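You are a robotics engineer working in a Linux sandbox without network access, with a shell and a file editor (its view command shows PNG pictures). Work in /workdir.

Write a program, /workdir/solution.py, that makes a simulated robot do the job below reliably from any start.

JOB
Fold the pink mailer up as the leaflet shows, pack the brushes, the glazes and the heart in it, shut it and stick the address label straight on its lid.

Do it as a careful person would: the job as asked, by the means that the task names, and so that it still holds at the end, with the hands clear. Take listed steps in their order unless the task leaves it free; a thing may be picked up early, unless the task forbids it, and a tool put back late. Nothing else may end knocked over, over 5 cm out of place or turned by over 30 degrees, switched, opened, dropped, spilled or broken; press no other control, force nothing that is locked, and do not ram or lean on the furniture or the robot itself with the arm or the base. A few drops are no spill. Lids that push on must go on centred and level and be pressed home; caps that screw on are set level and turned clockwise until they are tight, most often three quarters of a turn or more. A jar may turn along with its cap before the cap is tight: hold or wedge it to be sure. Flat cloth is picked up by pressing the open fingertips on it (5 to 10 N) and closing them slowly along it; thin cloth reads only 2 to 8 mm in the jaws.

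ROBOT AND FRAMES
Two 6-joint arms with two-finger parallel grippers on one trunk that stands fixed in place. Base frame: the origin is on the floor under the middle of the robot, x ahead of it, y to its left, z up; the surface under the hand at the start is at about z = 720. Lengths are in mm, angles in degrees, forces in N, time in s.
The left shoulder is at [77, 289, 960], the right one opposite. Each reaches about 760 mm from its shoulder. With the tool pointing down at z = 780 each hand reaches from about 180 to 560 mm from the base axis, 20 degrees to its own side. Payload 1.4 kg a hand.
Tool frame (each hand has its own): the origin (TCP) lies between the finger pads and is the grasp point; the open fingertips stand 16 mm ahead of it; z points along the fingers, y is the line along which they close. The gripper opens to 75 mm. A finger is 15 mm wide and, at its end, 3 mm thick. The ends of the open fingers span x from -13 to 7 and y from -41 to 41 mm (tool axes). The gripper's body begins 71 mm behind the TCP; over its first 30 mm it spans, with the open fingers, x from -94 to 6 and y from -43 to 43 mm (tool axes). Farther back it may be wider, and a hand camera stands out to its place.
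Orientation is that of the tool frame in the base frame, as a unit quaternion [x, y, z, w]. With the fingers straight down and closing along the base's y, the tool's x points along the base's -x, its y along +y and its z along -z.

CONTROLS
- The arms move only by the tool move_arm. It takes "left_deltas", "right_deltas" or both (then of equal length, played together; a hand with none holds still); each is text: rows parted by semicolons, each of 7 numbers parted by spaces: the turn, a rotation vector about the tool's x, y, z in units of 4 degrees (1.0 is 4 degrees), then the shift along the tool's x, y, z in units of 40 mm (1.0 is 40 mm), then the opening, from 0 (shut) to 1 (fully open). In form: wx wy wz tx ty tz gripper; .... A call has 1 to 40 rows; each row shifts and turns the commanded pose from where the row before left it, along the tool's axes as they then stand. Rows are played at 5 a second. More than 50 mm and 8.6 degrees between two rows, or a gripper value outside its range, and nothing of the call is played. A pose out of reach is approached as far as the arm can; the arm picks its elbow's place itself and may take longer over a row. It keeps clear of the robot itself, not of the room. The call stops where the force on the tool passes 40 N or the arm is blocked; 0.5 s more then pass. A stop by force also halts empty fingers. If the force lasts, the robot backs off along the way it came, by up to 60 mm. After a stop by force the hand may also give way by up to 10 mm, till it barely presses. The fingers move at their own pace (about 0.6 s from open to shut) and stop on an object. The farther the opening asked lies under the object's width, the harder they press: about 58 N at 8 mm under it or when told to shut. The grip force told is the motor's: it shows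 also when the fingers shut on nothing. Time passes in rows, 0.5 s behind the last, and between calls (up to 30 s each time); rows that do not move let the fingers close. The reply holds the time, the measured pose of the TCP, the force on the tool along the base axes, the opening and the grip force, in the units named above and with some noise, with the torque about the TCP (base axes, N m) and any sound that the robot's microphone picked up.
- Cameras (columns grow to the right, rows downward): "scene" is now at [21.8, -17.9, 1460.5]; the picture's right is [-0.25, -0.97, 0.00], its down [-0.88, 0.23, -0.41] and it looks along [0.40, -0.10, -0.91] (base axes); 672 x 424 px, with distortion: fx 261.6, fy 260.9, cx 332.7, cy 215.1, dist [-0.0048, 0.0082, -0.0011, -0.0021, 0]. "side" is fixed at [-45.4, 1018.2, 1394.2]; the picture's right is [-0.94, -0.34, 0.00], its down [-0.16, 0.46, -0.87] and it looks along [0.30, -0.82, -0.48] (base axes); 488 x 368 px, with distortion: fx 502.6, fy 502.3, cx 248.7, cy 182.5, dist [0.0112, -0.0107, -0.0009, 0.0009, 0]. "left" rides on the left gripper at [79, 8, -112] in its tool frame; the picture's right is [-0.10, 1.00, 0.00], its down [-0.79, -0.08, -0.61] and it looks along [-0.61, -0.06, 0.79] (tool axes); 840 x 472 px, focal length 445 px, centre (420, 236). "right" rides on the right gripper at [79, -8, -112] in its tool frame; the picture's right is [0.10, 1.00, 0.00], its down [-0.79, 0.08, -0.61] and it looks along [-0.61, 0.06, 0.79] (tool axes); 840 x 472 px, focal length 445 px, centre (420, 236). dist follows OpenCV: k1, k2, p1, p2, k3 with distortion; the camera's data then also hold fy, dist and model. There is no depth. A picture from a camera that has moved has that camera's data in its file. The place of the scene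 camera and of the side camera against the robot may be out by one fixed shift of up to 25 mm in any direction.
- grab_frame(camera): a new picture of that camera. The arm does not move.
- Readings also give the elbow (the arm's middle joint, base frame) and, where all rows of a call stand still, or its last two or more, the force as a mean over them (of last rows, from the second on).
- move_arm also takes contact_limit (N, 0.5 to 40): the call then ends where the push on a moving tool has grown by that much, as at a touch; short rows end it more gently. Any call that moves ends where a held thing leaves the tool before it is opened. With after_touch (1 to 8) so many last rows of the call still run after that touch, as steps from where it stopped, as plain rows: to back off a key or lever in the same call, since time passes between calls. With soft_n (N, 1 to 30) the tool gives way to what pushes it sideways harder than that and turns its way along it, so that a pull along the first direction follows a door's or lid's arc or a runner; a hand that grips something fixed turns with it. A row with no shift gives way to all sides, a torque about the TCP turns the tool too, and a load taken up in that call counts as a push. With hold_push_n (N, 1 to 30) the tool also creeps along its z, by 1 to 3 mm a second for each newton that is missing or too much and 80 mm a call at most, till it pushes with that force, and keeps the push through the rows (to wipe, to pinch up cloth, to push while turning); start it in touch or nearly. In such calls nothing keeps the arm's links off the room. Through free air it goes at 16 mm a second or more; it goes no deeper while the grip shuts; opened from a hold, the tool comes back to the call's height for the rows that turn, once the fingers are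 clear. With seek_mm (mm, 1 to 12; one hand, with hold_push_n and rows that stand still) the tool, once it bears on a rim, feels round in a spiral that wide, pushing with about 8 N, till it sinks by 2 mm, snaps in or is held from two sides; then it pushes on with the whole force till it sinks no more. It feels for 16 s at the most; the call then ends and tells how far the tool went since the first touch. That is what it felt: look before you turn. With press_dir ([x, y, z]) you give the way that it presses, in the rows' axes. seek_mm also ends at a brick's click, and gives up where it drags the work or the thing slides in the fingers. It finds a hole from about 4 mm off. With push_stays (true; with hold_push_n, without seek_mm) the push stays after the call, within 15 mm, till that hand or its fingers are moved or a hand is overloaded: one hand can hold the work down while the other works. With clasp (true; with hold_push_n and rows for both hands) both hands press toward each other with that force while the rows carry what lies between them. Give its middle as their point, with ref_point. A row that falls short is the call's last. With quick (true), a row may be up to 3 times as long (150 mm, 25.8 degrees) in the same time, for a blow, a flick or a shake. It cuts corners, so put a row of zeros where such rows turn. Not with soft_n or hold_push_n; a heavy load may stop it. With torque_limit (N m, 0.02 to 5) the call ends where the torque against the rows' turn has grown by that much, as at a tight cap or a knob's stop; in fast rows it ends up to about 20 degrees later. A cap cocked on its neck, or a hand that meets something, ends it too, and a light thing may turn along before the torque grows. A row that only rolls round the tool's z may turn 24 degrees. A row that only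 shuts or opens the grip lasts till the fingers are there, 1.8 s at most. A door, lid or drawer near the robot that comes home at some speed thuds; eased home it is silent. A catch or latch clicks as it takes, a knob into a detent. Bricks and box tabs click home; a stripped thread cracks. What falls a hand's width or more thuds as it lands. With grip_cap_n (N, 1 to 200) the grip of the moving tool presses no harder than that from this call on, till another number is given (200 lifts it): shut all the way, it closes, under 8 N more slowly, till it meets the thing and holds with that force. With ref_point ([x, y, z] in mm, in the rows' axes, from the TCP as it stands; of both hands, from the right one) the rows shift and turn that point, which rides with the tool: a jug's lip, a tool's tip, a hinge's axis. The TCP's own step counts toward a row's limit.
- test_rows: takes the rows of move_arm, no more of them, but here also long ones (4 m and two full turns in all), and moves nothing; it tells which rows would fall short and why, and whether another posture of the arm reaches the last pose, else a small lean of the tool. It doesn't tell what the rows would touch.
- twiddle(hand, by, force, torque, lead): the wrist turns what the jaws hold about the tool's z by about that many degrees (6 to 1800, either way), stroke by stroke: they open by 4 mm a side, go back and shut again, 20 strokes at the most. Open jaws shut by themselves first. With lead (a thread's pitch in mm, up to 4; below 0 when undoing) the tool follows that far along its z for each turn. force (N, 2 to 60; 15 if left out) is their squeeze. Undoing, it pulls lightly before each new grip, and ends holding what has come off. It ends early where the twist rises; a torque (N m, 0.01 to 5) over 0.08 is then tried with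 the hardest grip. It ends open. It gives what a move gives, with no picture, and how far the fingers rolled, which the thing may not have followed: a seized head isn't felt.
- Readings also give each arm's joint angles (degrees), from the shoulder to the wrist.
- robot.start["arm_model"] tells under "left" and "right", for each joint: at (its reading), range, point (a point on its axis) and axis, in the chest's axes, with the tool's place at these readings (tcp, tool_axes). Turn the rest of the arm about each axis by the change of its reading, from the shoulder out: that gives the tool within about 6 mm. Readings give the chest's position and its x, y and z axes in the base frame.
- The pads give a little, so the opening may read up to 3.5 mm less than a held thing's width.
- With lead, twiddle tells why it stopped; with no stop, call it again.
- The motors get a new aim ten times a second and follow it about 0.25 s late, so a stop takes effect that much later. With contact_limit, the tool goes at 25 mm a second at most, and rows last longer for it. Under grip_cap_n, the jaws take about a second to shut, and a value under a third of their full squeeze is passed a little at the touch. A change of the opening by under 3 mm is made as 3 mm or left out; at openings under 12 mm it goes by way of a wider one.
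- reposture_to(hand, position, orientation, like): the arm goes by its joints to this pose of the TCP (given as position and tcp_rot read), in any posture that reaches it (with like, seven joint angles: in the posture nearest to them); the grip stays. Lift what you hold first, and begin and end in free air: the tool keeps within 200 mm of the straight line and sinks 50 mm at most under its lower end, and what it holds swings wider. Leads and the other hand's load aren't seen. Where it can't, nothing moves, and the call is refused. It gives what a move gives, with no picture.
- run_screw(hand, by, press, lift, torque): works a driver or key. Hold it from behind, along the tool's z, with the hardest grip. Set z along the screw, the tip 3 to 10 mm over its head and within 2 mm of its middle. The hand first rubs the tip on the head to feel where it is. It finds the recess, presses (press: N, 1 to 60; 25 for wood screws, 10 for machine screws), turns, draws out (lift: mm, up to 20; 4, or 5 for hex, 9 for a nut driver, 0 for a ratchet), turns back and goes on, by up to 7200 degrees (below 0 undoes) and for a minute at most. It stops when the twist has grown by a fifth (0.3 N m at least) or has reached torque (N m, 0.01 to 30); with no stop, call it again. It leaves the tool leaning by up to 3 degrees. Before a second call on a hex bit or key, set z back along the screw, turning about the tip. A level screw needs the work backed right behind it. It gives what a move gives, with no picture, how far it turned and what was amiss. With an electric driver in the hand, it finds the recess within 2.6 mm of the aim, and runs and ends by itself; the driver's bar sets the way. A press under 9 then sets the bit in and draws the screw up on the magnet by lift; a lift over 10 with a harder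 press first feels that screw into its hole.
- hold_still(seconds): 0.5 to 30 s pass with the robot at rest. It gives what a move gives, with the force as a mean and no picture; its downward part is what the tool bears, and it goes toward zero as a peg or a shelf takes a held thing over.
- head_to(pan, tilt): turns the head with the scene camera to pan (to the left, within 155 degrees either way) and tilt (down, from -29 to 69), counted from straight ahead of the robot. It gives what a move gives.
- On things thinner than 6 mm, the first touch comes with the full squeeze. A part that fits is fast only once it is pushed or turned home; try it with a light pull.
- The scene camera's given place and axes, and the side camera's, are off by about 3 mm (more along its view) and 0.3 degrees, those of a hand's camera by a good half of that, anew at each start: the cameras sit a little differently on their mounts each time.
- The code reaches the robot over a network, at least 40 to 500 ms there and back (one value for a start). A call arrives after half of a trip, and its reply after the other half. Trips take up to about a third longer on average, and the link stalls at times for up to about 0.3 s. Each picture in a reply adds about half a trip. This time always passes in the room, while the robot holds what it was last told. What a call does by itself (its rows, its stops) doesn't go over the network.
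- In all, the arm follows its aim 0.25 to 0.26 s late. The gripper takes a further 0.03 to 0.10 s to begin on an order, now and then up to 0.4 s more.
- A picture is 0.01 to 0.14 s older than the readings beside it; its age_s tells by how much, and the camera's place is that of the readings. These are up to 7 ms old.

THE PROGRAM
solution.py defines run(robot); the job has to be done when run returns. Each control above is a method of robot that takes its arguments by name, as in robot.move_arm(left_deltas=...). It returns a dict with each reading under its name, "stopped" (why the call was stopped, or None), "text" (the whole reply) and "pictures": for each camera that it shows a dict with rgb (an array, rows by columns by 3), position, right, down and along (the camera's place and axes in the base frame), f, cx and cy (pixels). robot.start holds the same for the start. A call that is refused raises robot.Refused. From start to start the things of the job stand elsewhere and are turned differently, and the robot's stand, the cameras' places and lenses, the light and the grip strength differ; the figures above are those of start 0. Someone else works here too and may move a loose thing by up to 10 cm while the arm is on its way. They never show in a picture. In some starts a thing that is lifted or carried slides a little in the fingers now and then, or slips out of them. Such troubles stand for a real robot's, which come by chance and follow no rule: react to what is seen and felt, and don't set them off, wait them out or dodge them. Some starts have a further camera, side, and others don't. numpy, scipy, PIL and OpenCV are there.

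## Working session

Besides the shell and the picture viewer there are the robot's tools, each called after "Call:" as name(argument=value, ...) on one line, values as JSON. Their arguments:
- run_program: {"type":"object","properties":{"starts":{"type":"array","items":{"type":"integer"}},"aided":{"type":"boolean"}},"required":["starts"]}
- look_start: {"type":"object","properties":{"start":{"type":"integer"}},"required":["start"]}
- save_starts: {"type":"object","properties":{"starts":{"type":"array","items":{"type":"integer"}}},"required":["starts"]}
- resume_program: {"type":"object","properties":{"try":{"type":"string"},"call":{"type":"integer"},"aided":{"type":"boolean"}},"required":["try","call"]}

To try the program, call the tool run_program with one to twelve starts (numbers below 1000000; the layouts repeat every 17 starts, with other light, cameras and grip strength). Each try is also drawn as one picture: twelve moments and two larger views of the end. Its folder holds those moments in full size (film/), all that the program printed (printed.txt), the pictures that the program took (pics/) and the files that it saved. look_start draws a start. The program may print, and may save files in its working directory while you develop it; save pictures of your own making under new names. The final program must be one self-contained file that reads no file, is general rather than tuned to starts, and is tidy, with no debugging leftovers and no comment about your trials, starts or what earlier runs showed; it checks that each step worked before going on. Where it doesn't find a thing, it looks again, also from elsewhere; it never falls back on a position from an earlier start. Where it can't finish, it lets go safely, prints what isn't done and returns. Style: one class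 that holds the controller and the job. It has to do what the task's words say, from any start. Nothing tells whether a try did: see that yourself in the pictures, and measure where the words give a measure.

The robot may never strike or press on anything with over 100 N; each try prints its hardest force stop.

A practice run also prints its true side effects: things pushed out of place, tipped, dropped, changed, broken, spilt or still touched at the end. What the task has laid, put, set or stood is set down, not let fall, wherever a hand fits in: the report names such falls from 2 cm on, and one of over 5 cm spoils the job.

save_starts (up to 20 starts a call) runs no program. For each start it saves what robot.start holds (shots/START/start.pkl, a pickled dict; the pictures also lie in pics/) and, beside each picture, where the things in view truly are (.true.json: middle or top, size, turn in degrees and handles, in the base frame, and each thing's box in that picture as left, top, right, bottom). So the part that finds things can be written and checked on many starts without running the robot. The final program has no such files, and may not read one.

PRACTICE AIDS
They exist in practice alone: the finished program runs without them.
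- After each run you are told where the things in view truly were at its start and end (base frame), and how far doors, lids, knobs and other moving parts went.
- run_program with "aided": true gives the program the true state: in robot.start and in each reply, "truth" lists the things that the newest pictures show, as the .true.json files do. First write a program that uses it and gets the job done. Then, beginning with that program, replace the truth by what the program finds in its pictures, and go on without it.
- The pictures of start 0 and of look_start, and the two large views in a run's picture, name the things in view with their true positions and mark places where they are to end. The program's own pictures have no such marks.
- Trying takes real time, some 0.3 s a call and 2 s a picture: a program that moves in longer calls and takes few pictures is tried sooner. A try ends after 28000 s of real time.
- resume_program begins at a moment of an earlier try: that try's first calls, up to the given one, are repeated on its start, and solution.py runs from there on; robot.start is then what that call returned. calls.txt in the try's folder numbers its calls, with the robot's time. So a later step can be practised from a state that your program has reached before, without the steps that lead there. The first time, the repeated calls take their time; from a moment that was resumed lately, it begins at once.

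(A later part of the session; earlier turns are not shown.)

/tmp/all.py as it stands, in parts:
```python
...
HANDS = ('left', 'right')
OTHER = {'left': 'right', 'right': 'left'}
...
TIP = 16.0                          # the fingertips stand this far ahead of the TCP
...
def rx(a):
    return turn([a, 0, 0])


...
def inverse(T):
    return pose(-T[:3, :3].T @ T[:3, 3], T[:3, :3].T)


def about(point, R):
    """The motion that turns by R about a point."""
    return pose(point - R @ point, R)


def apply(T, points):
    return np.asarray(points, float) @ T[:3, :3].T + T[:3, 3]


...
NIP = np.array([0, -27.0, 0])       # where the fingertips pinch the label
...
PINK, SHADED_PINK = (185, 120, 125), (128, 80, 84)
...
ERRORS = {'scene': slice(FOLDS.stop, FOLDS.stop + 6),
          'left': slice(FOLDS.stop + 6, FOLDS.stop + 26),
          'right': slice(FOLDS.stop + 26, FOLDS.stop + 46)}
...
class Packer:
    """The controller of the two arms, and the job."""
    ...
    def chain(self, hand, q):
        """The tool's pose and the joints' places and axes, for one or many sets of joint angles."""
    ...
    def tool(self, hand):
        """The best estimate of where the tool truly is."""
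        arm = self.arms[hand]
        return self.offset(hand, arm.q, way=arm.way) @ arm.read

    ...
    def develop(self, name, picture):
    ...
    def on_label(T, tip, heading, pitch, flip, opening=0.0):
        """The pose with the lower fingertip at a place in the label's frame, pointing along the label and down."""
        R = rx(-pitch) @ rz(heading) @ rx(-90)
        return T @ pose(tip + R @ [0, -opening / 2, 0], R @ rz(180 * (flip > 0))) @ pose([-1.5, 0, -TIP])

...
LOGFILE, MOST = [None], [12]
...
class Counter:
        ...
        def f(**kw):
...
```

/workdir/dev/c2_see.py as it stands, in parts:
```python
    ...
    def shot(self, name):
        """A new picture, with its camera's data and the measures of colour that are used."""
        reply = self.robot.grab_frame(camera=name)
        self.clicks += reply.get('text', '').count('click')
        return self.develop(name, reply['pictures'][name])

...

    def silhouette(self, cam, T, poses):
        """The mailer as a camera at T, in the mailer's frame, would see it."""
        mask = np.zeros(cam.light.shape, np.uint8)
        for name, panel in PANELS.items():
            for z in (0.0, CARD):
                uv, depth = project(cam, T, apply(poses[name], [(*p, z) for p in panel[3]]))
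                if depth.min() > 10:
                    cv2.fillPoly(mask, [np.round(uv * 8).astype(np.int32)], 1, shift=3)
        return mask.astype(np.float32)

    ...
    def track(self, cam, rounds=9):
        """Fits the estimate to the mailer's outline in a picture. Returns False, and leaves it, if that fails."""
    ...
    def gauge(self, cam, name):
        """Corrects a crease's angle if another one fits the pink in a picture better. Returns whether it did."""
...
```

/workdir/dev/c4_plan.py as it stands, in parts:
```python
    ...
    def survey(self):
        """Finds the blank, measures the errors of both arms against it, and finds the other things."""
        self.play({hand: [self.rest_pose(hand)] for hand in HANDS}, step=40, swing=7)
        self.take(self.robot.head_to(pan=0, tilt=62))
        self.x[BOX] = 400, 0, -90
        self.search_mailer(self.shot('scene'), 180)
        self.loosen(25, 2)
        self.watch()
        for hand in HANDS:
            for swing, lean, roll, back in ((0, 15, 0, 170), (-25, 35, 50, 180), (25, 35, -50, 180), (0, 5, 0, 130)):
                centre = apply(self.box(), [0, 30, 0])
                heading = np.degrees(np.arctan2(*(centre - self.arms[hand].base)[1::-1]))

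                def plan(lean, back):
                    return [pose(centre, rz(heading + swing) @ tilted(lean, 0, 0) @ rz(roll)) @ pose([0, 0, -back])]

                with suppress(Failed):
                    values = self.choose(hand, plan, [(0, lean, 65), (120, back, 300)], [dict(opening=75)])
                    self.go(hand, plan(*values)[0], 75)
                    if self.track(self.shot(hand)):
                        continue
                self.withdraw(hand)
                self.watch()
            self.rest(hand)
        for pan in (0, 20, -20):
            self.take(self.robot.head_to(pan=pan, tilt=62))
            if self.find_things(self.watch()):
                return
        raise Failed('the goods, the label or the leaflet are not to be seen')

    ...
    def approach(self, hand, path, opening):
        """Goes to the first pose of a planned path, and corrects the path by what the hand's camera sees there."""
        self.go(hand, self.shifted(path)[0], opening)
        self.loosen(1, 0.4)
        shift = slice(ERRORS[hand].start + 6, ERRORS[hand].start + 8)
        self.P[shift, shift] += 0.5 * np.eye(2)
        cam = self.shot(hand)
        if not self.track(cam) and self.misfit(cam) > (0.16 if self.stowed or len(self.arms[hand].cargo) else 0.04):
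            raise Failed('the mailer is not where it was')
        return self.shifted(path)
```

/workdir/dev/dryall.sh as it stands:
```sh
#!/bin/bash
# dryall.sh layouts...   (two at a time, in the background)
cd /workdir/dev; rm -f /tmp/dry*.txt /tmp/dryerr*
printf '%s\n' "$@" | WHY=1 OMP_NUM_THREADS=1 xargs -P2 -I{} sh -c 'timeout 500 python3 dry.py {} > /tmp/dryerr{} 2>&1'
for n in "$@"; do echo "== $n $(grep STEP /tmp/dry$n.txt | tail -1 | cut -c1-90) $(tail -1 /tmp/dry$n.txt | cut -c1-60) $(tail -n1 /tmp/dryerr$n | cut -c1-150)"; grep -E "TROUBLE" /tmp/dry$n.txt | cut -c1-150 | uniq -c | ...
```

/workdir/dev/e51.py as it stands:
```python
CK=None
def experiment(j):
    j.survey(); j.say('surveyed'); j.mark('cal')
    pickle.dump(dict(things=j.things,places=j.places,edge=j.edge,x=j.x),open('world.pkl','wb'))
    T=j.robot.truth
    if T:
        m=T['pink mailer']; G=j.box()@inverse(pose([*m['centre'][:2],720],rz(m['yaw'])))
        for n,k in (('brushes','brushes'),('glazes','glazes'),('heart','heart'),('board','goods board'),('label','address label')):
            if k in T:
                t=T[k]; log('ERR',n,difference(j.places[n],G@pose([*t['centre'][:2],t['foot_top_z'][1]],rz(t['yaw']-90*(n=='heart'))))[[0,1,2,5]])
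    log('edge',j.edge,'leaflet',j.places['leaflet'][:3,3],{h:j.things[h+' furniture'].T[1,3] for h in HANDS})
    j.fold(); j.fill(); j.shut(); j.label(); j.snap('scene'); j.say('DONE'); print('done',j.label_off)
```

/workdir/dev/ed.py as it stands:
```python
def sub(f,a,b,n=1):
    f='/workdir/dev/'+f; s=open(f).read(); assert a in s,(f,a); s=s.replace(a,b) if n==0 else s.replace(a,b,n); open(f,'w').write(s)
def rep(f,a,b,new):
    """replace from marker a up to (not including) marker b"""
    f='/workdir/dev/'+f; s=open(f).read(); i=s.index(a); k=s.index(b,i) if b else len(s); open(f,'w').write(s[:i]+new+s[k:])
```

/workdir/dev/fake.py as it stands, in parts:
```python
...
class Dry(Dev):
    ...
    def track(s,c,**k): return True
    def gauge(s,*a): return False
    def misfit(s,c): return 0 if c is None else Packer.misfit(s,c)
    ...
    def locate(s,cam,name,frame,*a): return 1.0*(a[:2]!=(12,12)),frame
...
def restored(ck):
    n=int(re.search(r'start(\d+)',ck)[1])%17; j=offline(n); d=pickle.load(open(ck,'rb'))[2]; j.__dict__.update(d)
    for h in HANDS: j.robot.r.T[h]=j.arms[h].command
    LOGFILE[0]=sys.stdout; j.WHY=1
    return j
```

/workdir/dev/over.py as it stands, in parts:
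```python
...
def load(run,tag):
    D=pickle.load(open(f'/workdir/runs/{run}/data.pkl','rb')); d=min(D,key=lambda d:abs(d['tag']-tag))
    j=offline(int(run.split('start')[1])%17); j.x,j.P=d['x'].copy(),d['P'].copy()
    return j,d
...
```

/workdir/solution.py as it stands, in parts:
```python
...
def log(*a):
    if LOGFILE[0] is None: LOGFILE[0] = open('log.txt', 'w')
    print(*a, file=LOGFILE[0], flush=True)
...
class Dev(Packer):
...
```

```bash
cd /workdir/runs; for d in 087_start* 091_start*; do f=$d/log.txt; grep -q "in jaws" $f && echo "$d | $(grep -B2 'in jaws' $f | tail -3 | sed 's/  */ /g; s/moved//; s/track//' | cut -c1-52 | tr '\n' '|') $(grep 'label plan' $f | tail -1 | cut -c13-35) $(grep ' off label' $f | sed 's/.*add//')"; done; cd ../dev; grep -n "def track" -A48 c2_see.py | cut -c1-150; grep -n "def refit" -A14 c*.py
```

```text
087_start66 |   right 129 0.70  [-0.9 4.3 0.2]|  left 141 0.91  [0. 0.5 0. ]| in jaws 0.72 1.5535654353892703 [ -5.4 -24.8 0. ] 0|  [25.   0.1 36.6 41.7]   [22.   0.2 64. ] y0 t2
087_start67 |   right 165 0.82  [ 1. -0.5 -0.1]|  left 193 0.93  [-0.3 2.5 0.1]| in jaws 0.79 0.9922141463597343 [ -4. -31.8 0. ] 0.|  [-3.2 -0.  40.1 40.8]   [22.   0.2 64. ] y1 t2
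087_start68 |   right 174 0.99  [-0.2 0.6 -0. ]|  left 209 0.97  [-0.9 1.6 -0.1]| in jaws 0.82 -0.4941128693649053 [ 0.1 -22.9 0. ] 0|  [ 2.4 -0.  46.2 40.9]   [25.1  3.6 67. ] y0 t4
087_start72 |   right 144 0.94  [ 0.2 -0.7 -0.1]|  left 190 0.90  [-0.4 3.5 0.1]| in jaws 0.77 -0.5288541886952363 [ -4.4 -26.1 0. ] |  [-12.2  -0.1  70.7  40  [25.1  3.1 65. ] y1 t2
087_start73 |   right 178 0.97  [ 2.6 -1.5 -0.2]|  left 191 0.98  [ 0.2 -1.8 0.1]| in jaws 0.79 0.99813587268639 [ 1. -21.9 0. ] 0.069|  [-0.8 -0.  34.5 43. ]   [21.3  4.9 65. ] y0 t2
087_start74 |   right 171 0.96  [-0.1 -0.6 -0.1]|  left 187 0.95  [-0.1 1.2 0.1]| in jaws 0.76 1.001723168052028 [ -4.2 -28.3 0. ] 0.|  [ 0.7 -0.  42.9 39.6]   [22.   1.4 65. ] y1 t2
087_start75 |   right 166 0.90  [-0.5 -0. -0.5]|  left 238 0.92  [ 0.5 -0.8 -0.1]| in jaws 0.78 0.001881748457396748 [ 0.6 -27.4 0. ] |  [ 0.8 -0.  46.  40.6]   [20.  2. 65.] y0 t2
087_start76 |   right 170 0.94  [ 1.8 -0.2 -0.2]|  left 226 0.95  [ 0.4 1.4 -0.1]| in jaws 0.76 0.001929517470962483 [ -3.3 -24.9 -0. |  [ 0.8 -0.  35.4 42.1]   [26.3  4.6 64. ] y0 t2
087_start77 |   right 153 0.88  [ 0.9 -0.9 0. ]|  left 194 0.97  [-0.1 1.2 0.2]| in jaws 0.21 7.000000000000004 [-20.8 -33.5 -0. ] -|  [-8.4 -0.  32.1 41.4]  #682 off label [475.0, -467.0, 795.0] yaw -83.0 tilt 1 [794.0, 796.0] tip [342.8 -97.2 831.3] o13.9 bru [-1.2 42.  11. ] y0 t0; gla [-2.8 14.9 12. ] y1 t0; hea [ -1.8 -22.1  11. ] y-180 t0
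087_start78 |   right 171 0.76  [-0.4 3.4 0. ]|  left 134 0.90  [0.4 1.1 0.2]| in jaws 0.73 0.5481157495127 [ 1.7 -25.7 0. ] 0.064|  [21.7  0.1 38.7 42.7]   [25.  1. 64.] y0 t2
091_start88 |   right 156 0.78  [3.6 2.1 0.2]|  left 148 0.14  [ 0.1 1.4 -0. ]| in jaws 0.68 -1.499999999999993 [ 8.6 -24.9 -0. ] -|  [21.7  0.3 73.8 41.4]   [26. -3. 66.] y1 t5
091_start89 |   right 163 0.94  [ 0.2 -0.8 0. ]|  left 232 0.92  [0.1 2.9 0.1]| in jaws 0.82 1.978060992054134 [ -2. -20.4 0. ] 0.0|  [-9.1 -0.  71.8 41.7]   [23.9  2.1 66. ] y1 t4
091_start91 |   right 229 0.88  [0.3 1.6 0.4]|  left 163 0.93  [ 0.1 0.9 -0. ]| in jaws 0.72 -0.004534262858015836 [ -2.4 -29.2 -0.|  [-1.9  0.  43.4 39.5]   [24.   1.2 65. ] y1 t1
131:    def track(self, cam, rounds=9):
132-        """Fits the estimate to the mailer's outline in a picture. Returns False, and leaves it, if that fails."""
133-        start, prior = np.r_[self.x, np.zeros(6)], np.diag(np.r_[np.zeros(STATES), SHOT_SPREAD] ** 2)
134-        prior[:STATES, :STATES] = self.P
135-        x, known = start.copy(), np.linalg.inv(prior)
136-        for turn_no in range(rounds):
137-            uv, n, J = self.outline_slopes(cam, x)
138-            if len(uv) < 12:
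139-                return True
140-            doubt = np.sqrt(np.einsum('ij,jk,ik->i', J, prior, J))
141-            reach = np.clip(2.5 * doubt * 0.62 ** turn_no, 3, 70)
142-            found, seen = self.pink_edges(cam, uv, n, reach)
143-            miss = ((seen - uv) * n).sum(1)
144-            weight = found / (1 + (miss / (0.35 * reach)) ** 2) / np.maximum(1.5, 0.3 * reach) ** 2
145-            P = np.linalg.inv(known + J.T @ (J * weight[:, None]))
146-            x += P @ (known @ (start - x) + J.T @ (weight * miss))
147-        agree = (found & (np.abs(miss) < 2)).mean()
148-        self.tracked(cam, len(uv), agree, x[:STATES])
149-        if agree < 0.3:
150-            return len(uv) < 40
151-        self.x, self.P = x[:STATES], P[:STATES, :STATES]
152-        for hand, arm in self.arms.items():
153-            arm.goal = self.offset(hand, arm.aim) @ self.chain(hand, arm.aim)[0]
154-        return True
155-
156-    def outline_slopes(self, cam, x):
157-        """The outline at an estimate, and how far it moves along its normals with each entry."""
158-        def view(x):
159-            return inverse(self.box(x)) @ self.camera(cam, x) @ nudge(x[STATES:])
160-
161-        T, poses = view(x), panel_poses(self.angles(x))
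162-        panel, points, uv, n = self.outline(cam, T, poses)
163-        frames = np.array(list(poses.values()))[panel]
164-        places = np.einsum('nij,nj->ni', frames[:, :3, :3], points) + frames[:, :3, 3]
165-        J = np.zeros((len(uv), len(x)))
166-        for i in np.r_[BOX, ERRORS[cam.name], STATES:len(x)]:
167-            other = x.copy()
168-            other[i] += 0.01
169-            J[:, i] = ((project(cam, view(other), places)[0] - uv) * n).sum(1) / 0.01
170-        for k, name in enumerate(PANELS):
171-            while PANELS[name][0] and (panel == k).any():
172-                parent, point, axis, _ = PANELS[name]
173-                axis, arm = poses[parent][:3, :3] @ [*axis, 0], places[panel == k] - apply(poses[parent], [*point, 1])
174-                moved = project(cam, T, places[panel == k] + np.radians(0.1) * np.cross(axis, arm))[0]
175-                J[panel == k, FOLDS.start + CREASES.index(name)] = ((moved - uv[panel == k]) * n[panel == k]).sum(1) * 10
176-                name = parent
177-        return uv, n, J
178-
179-    def top_view(self, cam, image, frame, half, scale, height=0.0):
c4_plan.py:194:    def refit(self, cam, creases):
c4_plan.py-195-        """Fits the estimate to a picture, after checking the angles of these creases. Returns whether it fits."""
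c4_plan.py-196-        self.loosen(3, 1.5)
c4_plan.py-197-        x, P = self.x.copy(), self.P.copy()
c4_plan.py-198-        found = self.track(cam) or (cam.name == 'scene' and self.search_mailer(cam, 45) and self.track(cam))
c4_plan.py-199-        for _ in range(3):
c4_plan.py-200-            if not sum(self.gauge(cam, name) for name in creases):
c4_plan.py-201-                break
c4_plan.py-202-            gauged = {name: self.angles()[name] for name in creases}
c4_plan.py-203-            self.x[BOX.stop:], self.P = x[BOX.stop:], P.copy()
c4_plan.py-204-            self.x[BOX] = self.x[BOX] if cam.name == 'scene' else x[BOX]
c4_plan.py-205-            self.loosen(5, 2)
c4_plan.py-206-            self.expect(gauged, 6)
c4_plan.py-207-            found = self.track(cam)
c4_plan.py-208-        return found
```

```bash
cd /workdir; python3 - <<'EOF'
import pickle
D=pickle.load(open('runs/091_start88/data.pkl','rb'))
print([(d['tag'],d['cam']['name']) for d in D if 940<d['tag']<955])
EOF
python3 dev/over.py 091_start88:946 091_start88:948 2>&1 | tail -3; head -12 dev/over.py
```

```text
[(942, 'right'), (943, 'right'), (945, 'right'), (947, 'left'), (952, 'right'), (954, 'right')]
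"""over.py run tag ... : draws the estimated outline on saved pictures (tag = call number of the picture)"""
import sys
exec(open('/workdir/dev/fake.py').read())
LOGFILE[0]=sys.stdout
def load(run,tag):
    D=pickle.load(open(f'/workdir/runs/{run}/data.pkl','rb')); d=min(D,key=lambda d:abs(d['tag']-tag))
    j=offline(int(run.split('start')[1])%17); j.x,j.P=d['x'].copy(),d['P'].copy()
    return j,d
if __name__=='__main__':
    ims=[]
    for a in sys.argv[1:]:
        run,tag=a.split(':'); j,d=load(run,int(tag)); cam=SimpleNamespace(**d['cam']); im=cv2.imdecode(d['png'],1)[...,::-1].copy()
```

View /tmp/m.png

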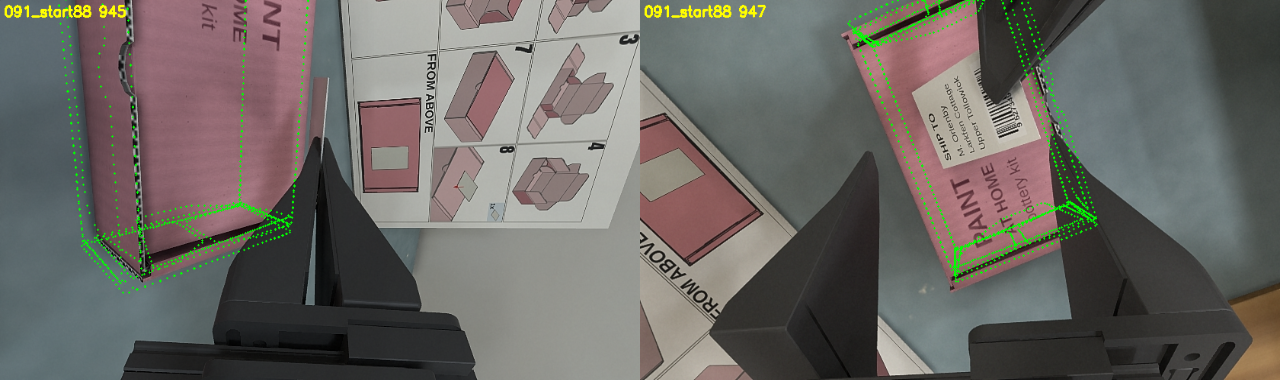

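```bash
cd /workdir/dev; cat > /tmp/t7.py <<'EOF'
from ed import *
sub('c4_plan.py',"""        shift = slice(ERRORS[hand].start + 6, ERRORS[hand].start + 8)
        self.P[shift, shift] += 0.5 * np.eye(2)
""","""        self.doubt_arm(hand, 0.7)
""")
sub('c2_see.py',"""    def silhouette(self""","""    def doubt_arm(self, hand, spread):
        \"\"\"Allows for an arm being a little further off in a new posture.\"\"\"
        shift = slice(ERRORS[hand].start + 6, ERRORS[hand].start + 8)
        self.P[shift, shift] += spread ** 2 * np.eye(2)

    def silhouette(self""")
sub('c8_label.py',"""                self.track(cam)
                held =""","""                self.doubt_arm(OTHER[hand], 4)
                if not self.track(cam):
                    continue
                held =""")
EOF
PYTHONPATH=. python3 /tmp/t7.py; sed -n 12,16p over.py | cut -c1-260; grep -n "def shot" -A22 c2_see.py
```

```text
        run,tag=a.split(':'); j,d=load(run,int(tag)); cam=SimpleNamespace(**d['cam']); im=cv2.imdecode(d['png'],1)[...,::-1].copy()
        T=inverse(j.box())@j.camera(cam)
        for name,P in panel_poses(j.angles()).items():
            uv,z=project(cam,T,apply(P,RIMS[name][0]))
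            for u,v in uv[z>20]:
3:    def shot(self, name):
4-        """A new picture, with its camera's data and the measures of colour that are used."""
5-        reply = self.robot.grab_frame(camera=name)
6-        self.clicks += reply.get('text', '').count('click')
7-        return self.develop(name, reply['pictures'][name])
8-
9-    def develop(self, name, picture):
10-        R = Rotation.from_matrix(np.array([picture[k] for k in ('right', 'down', 'along')]).T).as_matrix()
11-        rgb = cv2.GaussianBlur(picture['rgb'].astype(np.float32), (0, 0), 0.8)
12-        light = rgb.mean(-1)
13-        cam = SimpleNamespace(
14-            name=name, told=pose(picture['position'], R), fx=picture['f'], fy=picture.get('fy', picture['f']),
15-            cx=picture['cx'], cy=picture['cy'], dist=picture.get('dist'), raw=picture['rgb'], rgb=rgb,
16-            light=light, pink=(rgb[..., 0] + rgb[..., 2] - 2 * rgb[..., 1]) / (light + 8))
17-        if name in HANDS:
18-            arm = self.arms[name]
19-            cam.q, cam.way, cam.load = arm.q, arm.way, self.load(name, arm.q)
20-        cam.hidden = self.robot_mask(cam)
21-        self.allow_for_glare(cam)
22-        return cam
23-
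24-    def allow_for_glare(self, cam):
25-        """In an over-exposed picture the mailer turns white: there, what is burnt out counts as pink."""
```

```bash
cd /workdir/dev; cat > /tmp/t8.py <<'EOF'
exec(open('/workdir/dev/fake.py').read())
LOGFILE[0]=sys.stdout
D=pickle.load(open('/workdir/runs/091_start88/data.pkl','rb')); d=[d for d in D if d['tag']==947][0]
for spread in (0,2,4,7):
    j=restored('/workdir/runs/091_start88/ck_bending_the_lid_by_80_degrees.pkl'); j.x,j.P=d['x'].copy(),d['P'].copy()
    for h in HANDS: j.arms[h].q=d['q'][h]; j.arms[h].opening=d['o'][h]; j.arms[h].read=j.chain(h,d['q'][h])[0]
    c=d['cam']; T=c['told']; raw=cv2.imdecode(d['png'],1)
    cam=j.develop('left',dict(rgb=raw,position=T[:3,3],right=T[:3,0],down=T[:3,1],along=T[:3,2],f=c['fx'],cx=c['cx'],cy=c['cy'])); cam.way=c['way']
    j.doubt_arm('left',spread); x=j.x.copy(); ok=Packer.track(j,cam)
    heading,flip=21.7,0.3
    held=j.tool('right')@inverse(j.on_label(np.eye(4),NIP,heading,0,flip))
    score,T=max((Packer.locate(j,cam,'label',held@about(NIP,rx(-sag)),15,24,PINK) for sag in range(-4,13,4)),key=lambda f:f[0])
    T=inverse(T)@j.tool('right')
    print(spread,ok,(j.x-x)[ERRORS['left']][6:9],'%.2f'%score,apply(T,[1.5,0,TIP]))
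EOF
python3 /tmp/t8.py
```

```text
  track left 147 0.13 moved [ 0.1  1.4 -0. ]
0 False [0. 0. 0.] 0.70 [  7.4 -26.2   0. ]
  track left 140 0.87 moved [0.8 0.5 0.1]
2 True [-5.5 -3.8  0.2] 0.73 [  2.9 -19.9  -0. ]
  track left 141 0.89 moved [0.2 0.2 0.1]
4 True [-6.5 -4.7  0. ] 0.73 [  2.2 -19.3  -0. ]
  track left 141 0.91 moved [0.1 0.1 0.1]
7 True [-6.8 -5.   0. ] 0.73 [  2.2 -19.   -0. ]
```

```bash
cd /workdir/dev; cat > /tmp/t9.py <<'EOF'
from ed import *
rep('c2_see.py',"    def doubt_arm(self","    def silhouette(self","")
sub('c2_see.py',"""    def outline_slopes(self""","""    def track_near(self, cam):
        \"\"\"Tracks the mailer in a hand's picture, allowing for that arm being further off in its new posture.\"\"\"
        P, shift = self.P, slice(ERRORS[cam.name].start + 6, ERRORS[cam.name].start + 8)
        for spread in (0.7, 4):
            self.P = P.copy()
            self.P[shift, shift] += spread ** 2 * np.eye(2)
            if self.track(cam):
                return True
        self.P = P
        return False

    def outline_slopes(self""")
sub('c4_plan.py',"""        self.doubt_arm(hand, 0.7)
        cam = self.shot(hand)
        if not self.track(cam) and""","""        cam = self.shot(hand)
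        if not self.track_near(cam) and""")
sub('c8_label.py',"""                self.doubt_arm(OTHER[hand], 4)
                if not self.track(cam):""","""                if not self.track_near(cam):""")
sub('c8_label.py',"if self.track(self.shot(hand)):","if self.track_near(self.shot(hand)):")
sub('fake.py',"    def gauge(s,*a): return False","    def track_near(s,c): return True\n    def gauge(s,*a): return False")
EOF
PYTHONPATH=. python3 /tmp/t9.py; grep -n "self.track(" c*.py | cut -c1-130
cat > e62.py <<'EOF'
_seat=Dev.seat
def seat(self,hand):
    if not hasattr(self,'skipped'):
        self.skipped=True
        if int(abs(self.robot.start['left_position'][0])*10)%3==0: log('SKIPPED SEAT'); print('skipped seat'); return
    return _seat(self,hand)
Dev.seat=seat
EOF
cat e51.py >> e62.py; bash dryall.sh 4 6 2>&1 | tail; bash mk.sh e62.py; cp ../solution.py sol_095.py
```

```text
c2_see.py:162:            if self.track(cam):
c4_plan.py:198:        found = self.track(cam) or (cam.name == 'scene' and self.search_mailer(cam, 45) and self.track(cam))
c4_plan.py:207:            found = self.track(cam)
c4_plan.py:254:                    if self.track(self.shot(hand)):
== 4 STEP pressing the label on t1056 cpu 185 [384.7 -29.5 -92.5] DONE 
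== 6 STEP pressing the label on t1014 cpu 146 [403.3 -27.5 -88. ] DONE 
```

Call:
run_program(starts=[93,94,95,96,97,98,99,100,101,106,108,105], aided=true)

```text
start 93: the program ran to its end; ended at 2186 s after 805 calls; force stops 0; side effects: none; picture: runs/095_start93/film.png
truly, at the start (base frame, mm): pink mailer middle [375.0, -1.0, 721.0], turned -76.0 degrees; brushes middle [533.0, 399.0, 738.0], turned -58.0 degrees; pink mailer inside top [379.0, 0.0, 723.0], turned -76.0 degrees; glazes middle [471.0, 357.0, 739.0], turned -53.0 degrees; heart middle [419.0, 298.0, 738.0], turned -62.0 degrees; address label middle [413.0, -312.0, 795.0], turned -116.0 degrees; pink mailer left inner wall middle [326.0, 192.0, 721.0], turned to 0.0 degrees (shut 90.0, open 0.0); pink mailer left wall top middle [334.0, 159.0, 721.0], turned to -0.0 degrees (shut 90.0, open 0.0); label feeder middle [453.0, -332.0, 757.0], turned -116.0 degrees; pink mailer left outer wall middle [343.0, 125.0, 721.0], turned to -0.0 degrees (shut 90.0, open 0.0); pink mailer left front ear middle [259.0, 94.0, 721.0], turned to -0.0 degrees (shut 90.0, open 0.0); pink mailer left back ear middle [432.0, 139.0, 721.0], turned to 0.0 degrees (shut 90.0, open 0.0); goods board middle [471.0, 357.0, 725.0], turned -56.0 degrees; pink mailer left lid wing middle [523.0, 151.0, 721.0], turned to 0.0 degrees (shut 90.0, open 0.0); pink mailer right inner wall middle [425.0, -194.0, 721.0], turned to 0.0 degrees (shut 90.0, open 0.0); pink mailer front wall middle [288.0, -23.0, 721.0], turned to 0.0 degrees (shut 90.0, open 0.0)
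truly, at the end (base frame, mm): pink mailer middle [404.0, -67.0, 721.0], turned -96.0 degrees; brushes middle [448.0, -63.0, 731.0], turned -96.0 degrees; pink mailer inside top [408.0, -67.0, 723.0], turned -96.0 degrees; glazes middle [421.0, -65.0, 732.0], turned -96.0 degrees; heart middle [381.0, -63.0, 731.0], turned -95.0 degrees; address label middle [403.0, -96.0, 784.0], turned -96.0 degrees; label feeder middle [453.0, -332.0, 757.0], turned -116.0 degrees; goods board middle [472.0, 358.0, 725.0], turned -56.0 degrees; pink mailer right wall top middle [394.0, -161.0, 784.0], turned to 90.6 degrees (shut 90.0, open 0.0); pink mailer right front ear middle [361.0, -157.0, 752.0], turned to 89.7 degrees (shut 90.0, open 0.0); pink mailer right outer wall middle [394.0, -164.0, 753.0], turned to 89.6 degrees (shut 90.0, open 0.0); pink mailer right inner wall middle [395.0, -157.0, 753.0], turned to 88.7 degrees (shut 90.0, open 0.0); pink mailer right lid wing middle [396.0, -153.0, 759.0], turned to 89.1 degrees (shut 90.0, open 0.0); pink mailer right back ear middle [426.0, -165.0, 751.0], turned to 89.5 degrees (shut 90.0, open 0.0)
truly, parts that move: pink mailer left inner wall turns from 90 (shut) to 0 (open) degrees: 0 at the start, 0 to 132.5 on the way, 89.5 at the end; pink mailer left wall top turns from 90 (shut) to 0 (open) degrees: -0 at the start, -0.3 to 90.5 on the way, 89.9 at the end; pink mailer left outer wall turns from 90 (shut) to 0 (open) degrees: -0 at the start, -0.1 to 90.6 on the way, 89.6 at the end; pink mailer left front ear turns from 90 (shut) to 0 (open) degrees: -0 at the start, -5.9 to 161 on the way, 89.5 at the end; pink mailer left back ear turns from 90 (shut) to 0 (open) degrees: 0 at the start, 0 to 172 on the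 way, 89.5 at the end; pink mailer left lid wing turns from 90 (shut) to 0 (open) degrees: 0 at the start, 0 to 159.2 on the way, 90.3 at the end; pink mailer right inner wall turns from 90 (shut) to 0 (open) degrees: 0 at the start, 0 to 111 on the way, 88.7 at the end; pink mailer front wall turns from 90 (shut) to 0 (open) degrees: 0 at the start, 0 to 138.7 on the way, 89.2 at the end
done (np.float64(6.135120025238333), np.float64(1.0000000000000004))

start 94: the program ran to its end; ended at 1716 s after 700 calls; force stops 1, the hardest at 42 N; side effects: none; picture: runs/095_start94/film.png
truly, at the start (base frame, mm): pink mailer middle [439.0, -50.0, 721.0], turned -110.0 degrees; brushes middle [415.0, 414.0, 738.0], turned 68.0 degrees; pink mailer inside top [443.0, -51.0, 723.0], turned -110.0 degrees; glazes middle [486.0, 389.0, 739.0], turned 73.0 degrees; heart middle [564.0, 382.0, 738.0], turned 64.0 degrees; address label middle [475.0, -467.0, 795.0], turned -83.0 degrees; label feeder middle [519.0, -461.0, 757.0], turned -83.0 degrees; pink mailer left front ear middle [397.0, 95.0, 721.0], turned to -0.0 degrees (shut 90.0, open 0.0); pink mailer right inner wall middle [371.0, -237.0, 721.0], turned to 0.0 degrees (shut 90.0, open 0.0); pink mailer right wall top middle [383.0, -205.0, 721.0], turned to -0.0 degrees (shut 90.0, open 0.0); pink mailer front wall middle [355.0, -19.0, 721.0], turned to 0.0 degrees (shut 90.0, open 0.0); pink mailer left outer wall middle [484.0, 72.0, 721.0], turned to -0.0 degrees (shut 90.0, open 0.0); pink mailer left wall top middle [496.0, 105.0, 721.0], turned to -0.0 degrees (shut 90.0, open 0.0); pink mailer left inner wall middle [508.0, 137.0, 721.0], turned to 0.0 degrees (shut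 90.0, open 0.0); pink mailer right back ear middle [481.0, -194.0, 721.0], turned to 0.0 degrees (shut 90.0, open 0.0); pink mailer right outer wall middle [395.0, -172.0, 721.0], turned to -0.0 degrees (shut 90.0, open 0.0)
truly, at the end (base frame, mm): pink mailer middle [403.0, -13.0, 721.0], turned -82.0 degrees; brushes middle [445.0, -3.0, 731.0], turned -82.0 degrees; pink mailer inside top [407.0, -13.0, 723.0], turned -82.0 degrees; glazes middle [419.0, -11.0, 732.0], turned -82.0 degrees; heart middle [381.0, -13.0, 731.0], turned 98.0 degrees; address label middle [406.0, -37.0, 784.0], turned -81.0 degrees; label feeder middle [519.0, -461.0, 757.0], turned -83.0 degrees; goods board middle [486.0, 389.0, 725.0], turned 70.0 degrees; pink mailer right wall top middle [417.0, -108.0, 784.0], turned to 90.7 degrees (shut 90.0, open 0.0); pink mailer right front ear middle [384.0, -112.0, 752.0], turned to 89.6 degrees (shut 90.0, open 0.0); pink mailer left wall top middle [390.0, 81.0, 784.0], turned to 90.4 degrees (shut 90.0, open 0.0); pink mailer right outer wall middle [417.0, -111.0, 753.0], turned to 89.6 degrees (shut 90.0, open 0.0)
truly, parts that move: pink mailer left front ear turns from 90 (shut) to 0 (open) degrees: -0 at the start, -4.2 to 158.8 on the way, 89.5 at the end; pink mailer right inner wall turns from 90 (shut) to 0 (open) degrees: 0 at the start, 0 to 101.8 on the way, 88.7 at the end; pink mailer right wall top turns from 90 (shut) to 0 (open) degrees: -0 at the start, -0.2 to 98.2 on the way, 90.7 at the end; pink mailer front wall turns from 90 (shut) to 0 (open) degrees: 0 at the start, 0 to 137.6 on the way, 89.2 at the end; pink mailer left outer wall turns from 90 (shut) to 0 (open) degrees: -0 at the start, -1.4 to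 92.1 on the way, 89.6 at the end; pink mailer left wall top turns from 90 (shut) to 0 (open) degrees: -0 at the start, -4.5 to 90.9 on the way, 90.4 at the end; pink mailer left inner wall turns from 90 (shut) to 0 (open) degrees: 0 at the start, 0 to 111.4 on the way, 88.9 at the end; pink mailer right back ear turns from 90 (shut) to 0 (open) degrees: 0 at the start, 0 to 172 on the way, 89.6 at the end
done (np.float64(3.1879834194941954), np.float64(0.0))

start 95: the program ran to its end; ended at 1831 s after 726 calls; force stops 0; side effects: none; picture: runs/095_start95/film.png
truly, at the start (base frame, mm): pink mailer middle [324.0, -223.0, 721.0], turned -97.0 degrees; brushes middle [441.0, 305.0, 738.0], turned -53.0 degrees; pink mailer inside top [328.0, -224.0, 723.0], turned -97.0 degrees; glazes middle [383.0, 258.0, 739.0], turned -48.0 degrees; heart middle [337.0, 194.0, 738.0], turned -57.0 degrees; address label middle [380.0, -516.0, 795.0], turned -86.0 degrees; pink mailer back wall middle [414.0, -235.0, 721.0], turned to -0.0 degrees (shut 90.0, open 0.0); pink mailer left outer wall middle [340.0, -94.0, 721.0], turned to -0.0 degrees (shut 90.0, open 0.0); pink mailer left inner wall middle [349.0, -26.0, 721.0], turned to 0.0 degrees (shut 90.0, open 0.0); pink mailer left back ear middle [428.0, -114.0, 721.0], turned to 0.0 degrees (shut 90.0, open 0.0); pink mailer front wall middle [235.0, -212.0, 721.0], turned to 0.0 degrees (shut 90.0, open 0.0); pink mailer left wall top middle [345.0, -60.0, 721.0], turned to -0.0 degrees (shut 90.0, open 0.0); pink mailer left front ear middle [251.0, -92.0, 721.0], turned to -0.0 degrees (shut 90.0, open 0.0); pink mailer lid middle [503.0, -245.0, 721.0], turned to 0.0 degrees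 (shut 90.0, open 0.0); pink mailer right outer wall middle [308.0, -352.0, 721.0], turned to -0.0 degrees (shut 90.0, open 0.0); pink mailer right back ear middle [398.0, -355.0, 721.0], turned to 0.0 degrees (shut 90.0, open 0.0)
truly, at the end (base frame, mm): pink mailer middle [425.0, -70.0, 721.0], turned -88.0 degrees; brushes middle [468.0, -68.0, 731.0], turned -88.0 degrees; pink mailer inside top [429.0, -69.0, 723.0], turned -88.0 degrees; glazes middle [440.0, -70.0, 732.0], turned -88.0 degrees; heart middle [402.0, -72.0, 731.0], turned -88.0 degrees; address label middle [426.0, -93.0, 784.0], turned -87.0 degrees; label feeder middle [425.0, -513.0, 757.0], turned -86.0 degrees; goods board middle [383.0, 258.0, 725.0], turned -51.0 degrees; pink mailer right wall top middle [429.0, -165.0, 785.0], turned to 86.4 degrees (shut 90.0, open 0.0); pink mailer right front ear middle [396.0, -166.0, 752.0], turned to 89.7 degrees (shut 90.0, open 0.0); pink mailer right outer wall middle [429.0, -168.0, 753.0], turned to 89.6 degrees (shut 90.0, open 0.0); pink mailer right inner wall middle [429.0, -161.0, 754.0], turned to 92.9 degrees (shut 90.0, open 0.0); pink mailer right lid wing middle [429.0, -155.0, 759.0], turned to 92.6 degrees (shut 90.0, open 0.0); pink mailer right back ear middle [461.0, -163.0, 751.0], turned to 89.9 degrees (shut 90.0, open 0.0); order tray middle [680.0, 680.0, 915.0], turned -90.0 degrees
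truly, parts that move: pink mailer back wall turns from 90 (shut) to 0 (open) degrees: -0 at the start, -0.2 to 91.2 on the way, 91.1 at the end; pink mailer left outer wall turns from 90 (shut) to 0 (open) degrees: -0 at the start, -0.2 to 91.5 on the way, 89.6 at the end; pink mailer left inner wall turns from 90 (shut) to 0 (open) degrees: 0 at the start, 0 to 113.5 on the way, 87.1 at the end; pink mailer left back ear turns from 90 (shut) to 0 (open) degrees: 0 at the start, 0 to 172 on the way, 89.5 at the end; pink mailer front wall turns from 90 (shut) to 0 (open) degrees: 0 at the start, 0 to 137.5 on the way, 89.3 at the end; pink mailer left wall top turns from 90 (shut) to 0 (open) degrees: -0 at the start, -0.6 to 93.2 on the way, 92.2 at the end; pink mailer left front ear turns from 90 (shut) to 0 (open) degrees: -0 at the start, -4 to 160.8 on the way, 89.5 at the end; pink mailer lid turns from 90 (shut) to 0 (open) degrees: 0 at the start, -58.9 to 91.2 on the way, 91.2 at the end
done (np.float64(1.8703075525771737), np.float64(0.4999999999999997))

start 96: the program ran to its end; ended at 1964 s after 800 calls; force stops 0; side effects: none; picture: runs/095_start96/film.png
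truly, at the start (base frame, mm): pink mailer middle [311.0, 16.0, 721.0], turned -79.0 degrees; brushes middle [416.0, 433.0, 738.0], turned 9.0 degrees; pink mailer inside top [315.0, 17.0, 723.0], turned -79.0 degrees; glazes middle [431.0, 360.0, 739.0], turned 14.0 degrees; heart middle [465.0, 289.0, 738.0], turned 5.0 degrees; address label middle [333.0, -399.0, 795.0], turned -104.0 degrees; goods board middle [431.0, 360.0, 725.0], turned 11.0 degrees; pink mailer left inner wall middle [274.0, 212.0, 721.0], turned to 0.0 degrees (shut 90.0, open 0.0); pink mailer front wall middle [222.0, -1.0, 721.0], turned to 0.0 degrees (shut 90.0, open 0.0); pink mailer right front ear middle [245.0, -120.0, 721.0], turned to -0.0 degrees (shut 90.0, open 0.0); pink mailer left wall top middle [281.0, 178.0, 721.0], turned to -0.0 degrees (shut 90.0, open 0.0); pink mailer right outer wall middle [335.0, -112.0, 721.0], turned to -0.0 degrees (shut 90.0, open 0.0); pink mailer left back ear middle [376.0, 151.0, 721.0], turned to 0.0 degrees (shut 90.0, open 0.0); pink mailer left outer wall middle [287.0, 144.0, 721.0], turned to -0.0 degrees (shut 90.0, open 0.0); pink mailer right wall top middle [341.0, -146.0, 721.0], turned to -0.0 degrees (shut 90.0, open 0.0); pink mailer left lid wing middle [468.0, 157.0, 721.0], turned to 0.0 degrees (shut 90.0, open 0.0)
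truly, at the end (base frame, mm): pink mailer middle [413.0, -59.0, 721.0], turned -95.0 degrees; brushes middle [456.0, -57.0, 731.0], turned -95.0 degrees; pink mailer inside top [417.0, -59.0, 723.0], turned -95.0 degrees; glazes middle [429.0, -61.0, 732.0], turned -95.0 degrees; heart middle [390.0, -58.0, 731.0], turned -95.0 degrees; address label middle [413.0, -83.0, 784.0], turned -94.0 degrees; label feeder middle [377.0, -410.0, 757.0], turned -104.0 degrees; goods board middle [431.0, 360.0, 725.0], turned 11.0 degrees; pink mailer right wall top middle [405.0, -154.0, 785.0], turned to 89.7 degrees (shut 90.0, open 0.0); pink mailer right front ear middle [372.0, -151.0, 752.0], turned to 89.9 degrees (shut 90.0, open 0.0); pink mailer right outer wall middle [404.0, -157.0, 753.0], turned to 89.6 degrees (shut 90.0, open 0.0); pink mailer right inner wall middle [405.0, -150.0, 754.0], turned to 89.6 degrees (shut 90.0, open 0.0); pink mailer right lid wing middle [406.0, -146.0, 759.0], turned to 90.8 degrees (shut 90.0, open 0.0); pink mailer right back ear middle [437.0, -156.0, 751.0], turned to 90.0 degrees (shut 90.0, open 0.0)
truly, parts that move: pink mailer left inner wall turns from 90 (shut) to 0 (open) degrees: 0 at the start, 0 to 105.3 on the way, 86.8 at the end; pink mailer front wall turns from 90 (shut) to 0 (open) degrees: 0 at the start, 0 to 139.1 on the way, 89.2 at the end; pink mailer right front ear turns from 90 (shut) to 0 (open) degrees: -0 at the start, -6.5 to 161.8 on the way, 89.9 at the end; pink mailer left wall top turns from 90 (shut) to 0 (open) degrees: -0 at the start, -0 to 92.7 on the way, 92.6 at the end; pink mailer right outer wall turns from 90 (shut) to 0 (open) degrees: -0 at the start, -0.1 to 91.3 on the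 way, 89.6 at the end; pink mailer left back ear turns from 90 (shut) to 0 (open) degrees: 0 at the start, 0 to 172 on the way, 89.5 at the end; pink mailer left outer wall turns from 90 (shut) to 0 (open) degrees: -0 at the start, -0.1 to 90.5 on the way, 89.6 at the end; pink mailer right wall top turns from 90 (shut) to 0 (open) degrees: -0 at the start, -4.3 to 91 on the way, 89.7 at the end
skipped seat
done (np.float64(0.5232504285925438), np.float64(0.4999999999999996))

start 97: the program ran to its end; ended at 1651 s after 686 calls; force stops 0; side effects: none; picture: runs/095_start97/film.png
truly, at the start (base frame, mm): pink mailer middle [342.0, -87.0, 721.0], turned -106.0 degrees; brushes middle [288.0, 249.0, 738.0], turned 88.0 degrees; pink mailer inside top [346.0, -88.0, 723.0], turned -106.0 degrees; glazes middle [363.0, 249.0, 739.0], turned 93.0 degrees; heart middle [439.0, 269.0, 738.0], turned 84.0 degrees; address label middle [373.0, -533.0, 795.0], turned -91.0 degrees; pink mailer back wall middle [429.0, -112.0, 721.0], turned to -0.0 degrees (shut 90.0, open 0.0); pink mailer right back ear middle [394.0, -228.0, 721.0], turned to 0.0 degrees (shut 90.0, open 0.0); pink mailer right outer wall middle [306.0, -211.0, 721.0], turned to -0.0 degrees (shut 90.0, open 0.0); pink mailer right wall top middle [296.0, -245.0, 721.0], turned to 0.0 degrees (shut 90.0, open 0.0); pink mailer front wall middle [256.0, -61.0, 721.0], turned to 0.0 degrees (shut 90.0, open 0.0); pink mailer lid middle [514.0, -137.0, 721.0], turned to 0.0 degrees (shut 90.0, open 0.0); pink mailer right front ear middle [223.0, -178.0, 721.0], turned to -0.0 degrees (shut 90.0, open 0.0); pink mailer right lid wing middle [484.0, -243.0, 721.0],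 turned to 0.0 degrees (shut 90.0, open 0.0); pink mailer right inner wall middle [286.0, -278.0, 721.0], turned to 0.0 degrees (shut 90.0, open 0.0); pink mailer left back ear middle [462.0, 5.0, 721.0], turned to 0.0 degrees (shut 90.0, open 0.0)
truly, at the end (base frame, mm): pink mailer middle [388.0, -68.0, 721.0], turned -89.0 degrees; brushes middle [431.0, -69.0, 731.0], turned 91.0 degrees; pink mailer inside top [392.0, -68.0, 723.0], turned -89.0 degrees; glazes middle [404.0, -64.0, 732.0], turned 91.0 degrees; heart middle [366.0, -65.0, 731.0], turned 90.0 degrees; address label middle [391.0, -92.0, 784.0], turned -89.0 degrees; label feeder middle [418.0, -534.0, 757.0], turned -91.0 degrees; goods board middle [363.0, 249.0, 725.0], turned 90.0 degrees; pink mailer right wall top middle [389.0, -163.0, 784.0], turned to 90.7 degrees (shut 90.0, open 0.0); pink mailer right front ear middle [356.0, -163.0, 752.0], turned to 89.6 degrees (shut 90.0, open 0.0); pink mailer right outer wall middle [389.0, -167.0, 753.0], turned to 89.6 degrees (shut 90.0, open 0.0); pink mailer right inner wall middle [389.0, -159.0, 753.0], turned to 88.6 degrees (shut 90.0, open 0.0); pink mailer right lid wing middle [389.0, -154.0, 759.0], turned to 91.9 degrees (shut 90.0, open 0.0); pink mailer right back ear middle [421.0, -163.0, 751.0], turned to 89.6 degrees (shut 90.0, open 0.0)
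truly, parts that move: pink mailer back wall turns from 90 (shut) to 0 (open) degrees: -0 at the start, -0.1 to 91.2 on the way, 91.2 at the end; pink mailer right back ear turns from 90 (shut) to 0 (open) degrees: 0 at the start, 0 to 172 on the way, 89.6 at the end; pink mailer right outer wall turns from 90 (shut) to 0 (open) degrees: -0 at the start, -0.1 to 90.6 on the way, 89.6 at the end; pink mailer right wall top turns from 90 (shut) to 0 (open) degrees: 0 at the start, -0.2 to 91.5 on the way, 90.7 at the end; pink mailer front wall turns from 90 (shut) to 0 (open) degrees: 0 at the start, 0 to 138.2 on the way, 89.2 at the end; pink mailer lid turns from 90 (shut) to 0 (open) degrees: 0 at the start, -55.6 to 91.1 on the way, 91.1 at the end; pink mailer right front ear turns from 90 (shut) to 0 (open) degrees: -0 at the start, -5 to 161.4 on the way, 89.6 at the end; pink mailer right lid wing turns from 90 (shut) to 0 (open) degrees: 0 at the start, 0 to 156.7 on the way, 91.9 at the end
done (np.float64(0.7129860236049126), np.float64(0.4999999999999999))

start 98: the program ran to its end; ended at 2064 s after 804 calls; force stops 1, the hardest at 40 N; side effects: none; picture: runs/095_start98/film.png
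truly, at the start (base frame, mm): pink mailer middle [331.0, -160.0, 721.0], turned -80.0 degrees; brushes middle [413.0, 155.0, 738.0], turned -143.0 degrees; pink mailer inside top [335.0, -160.0, 723.0], turned -80.0 degrees; glazes middle [366.0, 213.0, 739.0], turned -138.0 degrees; heart middle [303.0, 260.0, 738.0], turned -147.0 degrees; address label middle [354.0, -551.0, 795.0], turned -90.0 degrees; pink mailer left inner wall middle [296.0, 36.0, 721.0], turned to 0.0 degrees (shut 90.0, open 0.0); pink mailer left wall top middle [302.0, 2.0, 721.0], turned to -0.0 degrees (shut 90.0, open 0.0); pink mailer left outer wall middle [308.0, -32.0, 721.0], turned to -0.0 degrees (shut 90.0, open 0.0); pink mailer left front ear middle [222.0, -57.0, 721.0], turned to -0.0 degrees (shut 90.0, open 0.0); pink mailer right outer wall middle [354.0, -288.0, 721.0], turned to -0.0 degrees (shut 90.0, open 0.0); pink mailer right front ear middle [264.0, -295.0, 721.0], turned to -0.0 degrees (shut 90.0, open 0.0); pink mailer left back ear middle [397.0, -25.0, 721.0], turned to 0.0 degrees (shut 90.0, open 0.0); pink mailer front wall middle [242.0, -176.0, 721.0], turned to 0.0 degrees (shut 90.0, open 0.0); pink mailer right wall top middle [360.0, -323.0, 721.0], turned to -0.0 degrees (shut 90.0, open 0.0); pink mailer right back ear middle [440.0, -264.0, 721.0], turned to 0.0 degrees (shut 90.0, open 0.0)
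truly, at the end (base frame, mm): pink mailer middle [435.0, -84.0, 721.0], turned -94.0 degrees; brushes middle [478.0, -83.0, 731.0], turned 87.0 degrees; pink mailer inside top [439.0, -85.0, 723.0], turned -94.0 degrees; glazes middle [451.0, -83.0, 732.0], turned 87.0 degrees; heart middle [413.0, -85.0, 731.0], turned -94.0 degrees; address label middle [433.0, -107.0, 784.0], turned -93.0 degrees; label feeder middle [399.0, -551.0, 757.0], turned -90.0 degrees; pink mailer right wall top middle [429.0, -179.0, 785.0], turned to 90.1 degrees (shut 90.0, open 0.0); goods board middle [366.0, 213.0, 725.0], turned -141.0 degrees; pink mailer right front ear middle [396.0, -177.0, 752.0], turned to 89.5 degrees (shut 90.0, open 0.0); pink mailer right outer wall middle [429.0, -183.0, 753.0], turned to 89.6 degrees (shut 90.0, open 0.0); pink mailer right inner wall middle [430.0, -176.0, 754.0], turned to 89.3 degrees (shut 90.0, open 0.0); pink mailer right lid wing middle [431.0, -170.0, 759.0], turned to 93.6 degrees (shut 90.0, open 0.0); pink mailer right back ear middle [461.0, -181.0, 751.0], turned to 89.5 degrees (shut 90.0, open 0.0); order tray middle [680.0, 680.0, 915.0], turned -90.0 degrees
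truly, parts that move: pink mailer left inner wall turns from 90 (shut) to 0 (open) degrees: 0 at the start, 0 to 130.2 on the way, 89 at the end; pink mailer left wall top turns from 90 (shut) to 0 (open) degrees: -0 at the start, -10.8 to 91.8 on the way, 90.3 at the end; pink mailer left outer wall turns from 90 (shut) to 0 (open) degrees: -0 at the start, -0 to 91.7 on the way, 89.6 at the end; pink mailer left front ear turns from 90 (shut) to 0 (open) degrees: -0 at the start, -5.4 to 160.7 on the way, 89.5 at the end; pink mailer right outer wall turns from 90 (shut) to 0 (open) degrees: -0 at the start, -0.1 to 90.4 on the way, 89.6 at the end; pink mailer right front ear turns from 90 (shut) to 0 (open) degrees: -0 at the start, -5.4 to 159.9 on the way, 89.5 at the end; pink mailer left back ear turns from 90 (shut) to 0 (open) degrees: 0 at the start, 0 to 172 on the way, 89.5 at the end; pink mailer front wall turns from 90 (shut) to 0 (open) degrees: 0 at the start, 0 to 138.4 on the way, 89.3 at the end
skipped seat
done (np.float64(3.5638570601078725), np.float64(0.499999999999999))

start 99: the program ran to its end; ended at 2185 s after 1013 calls; force stops 0; side effects: none; picture: runs/095_start99/film.png
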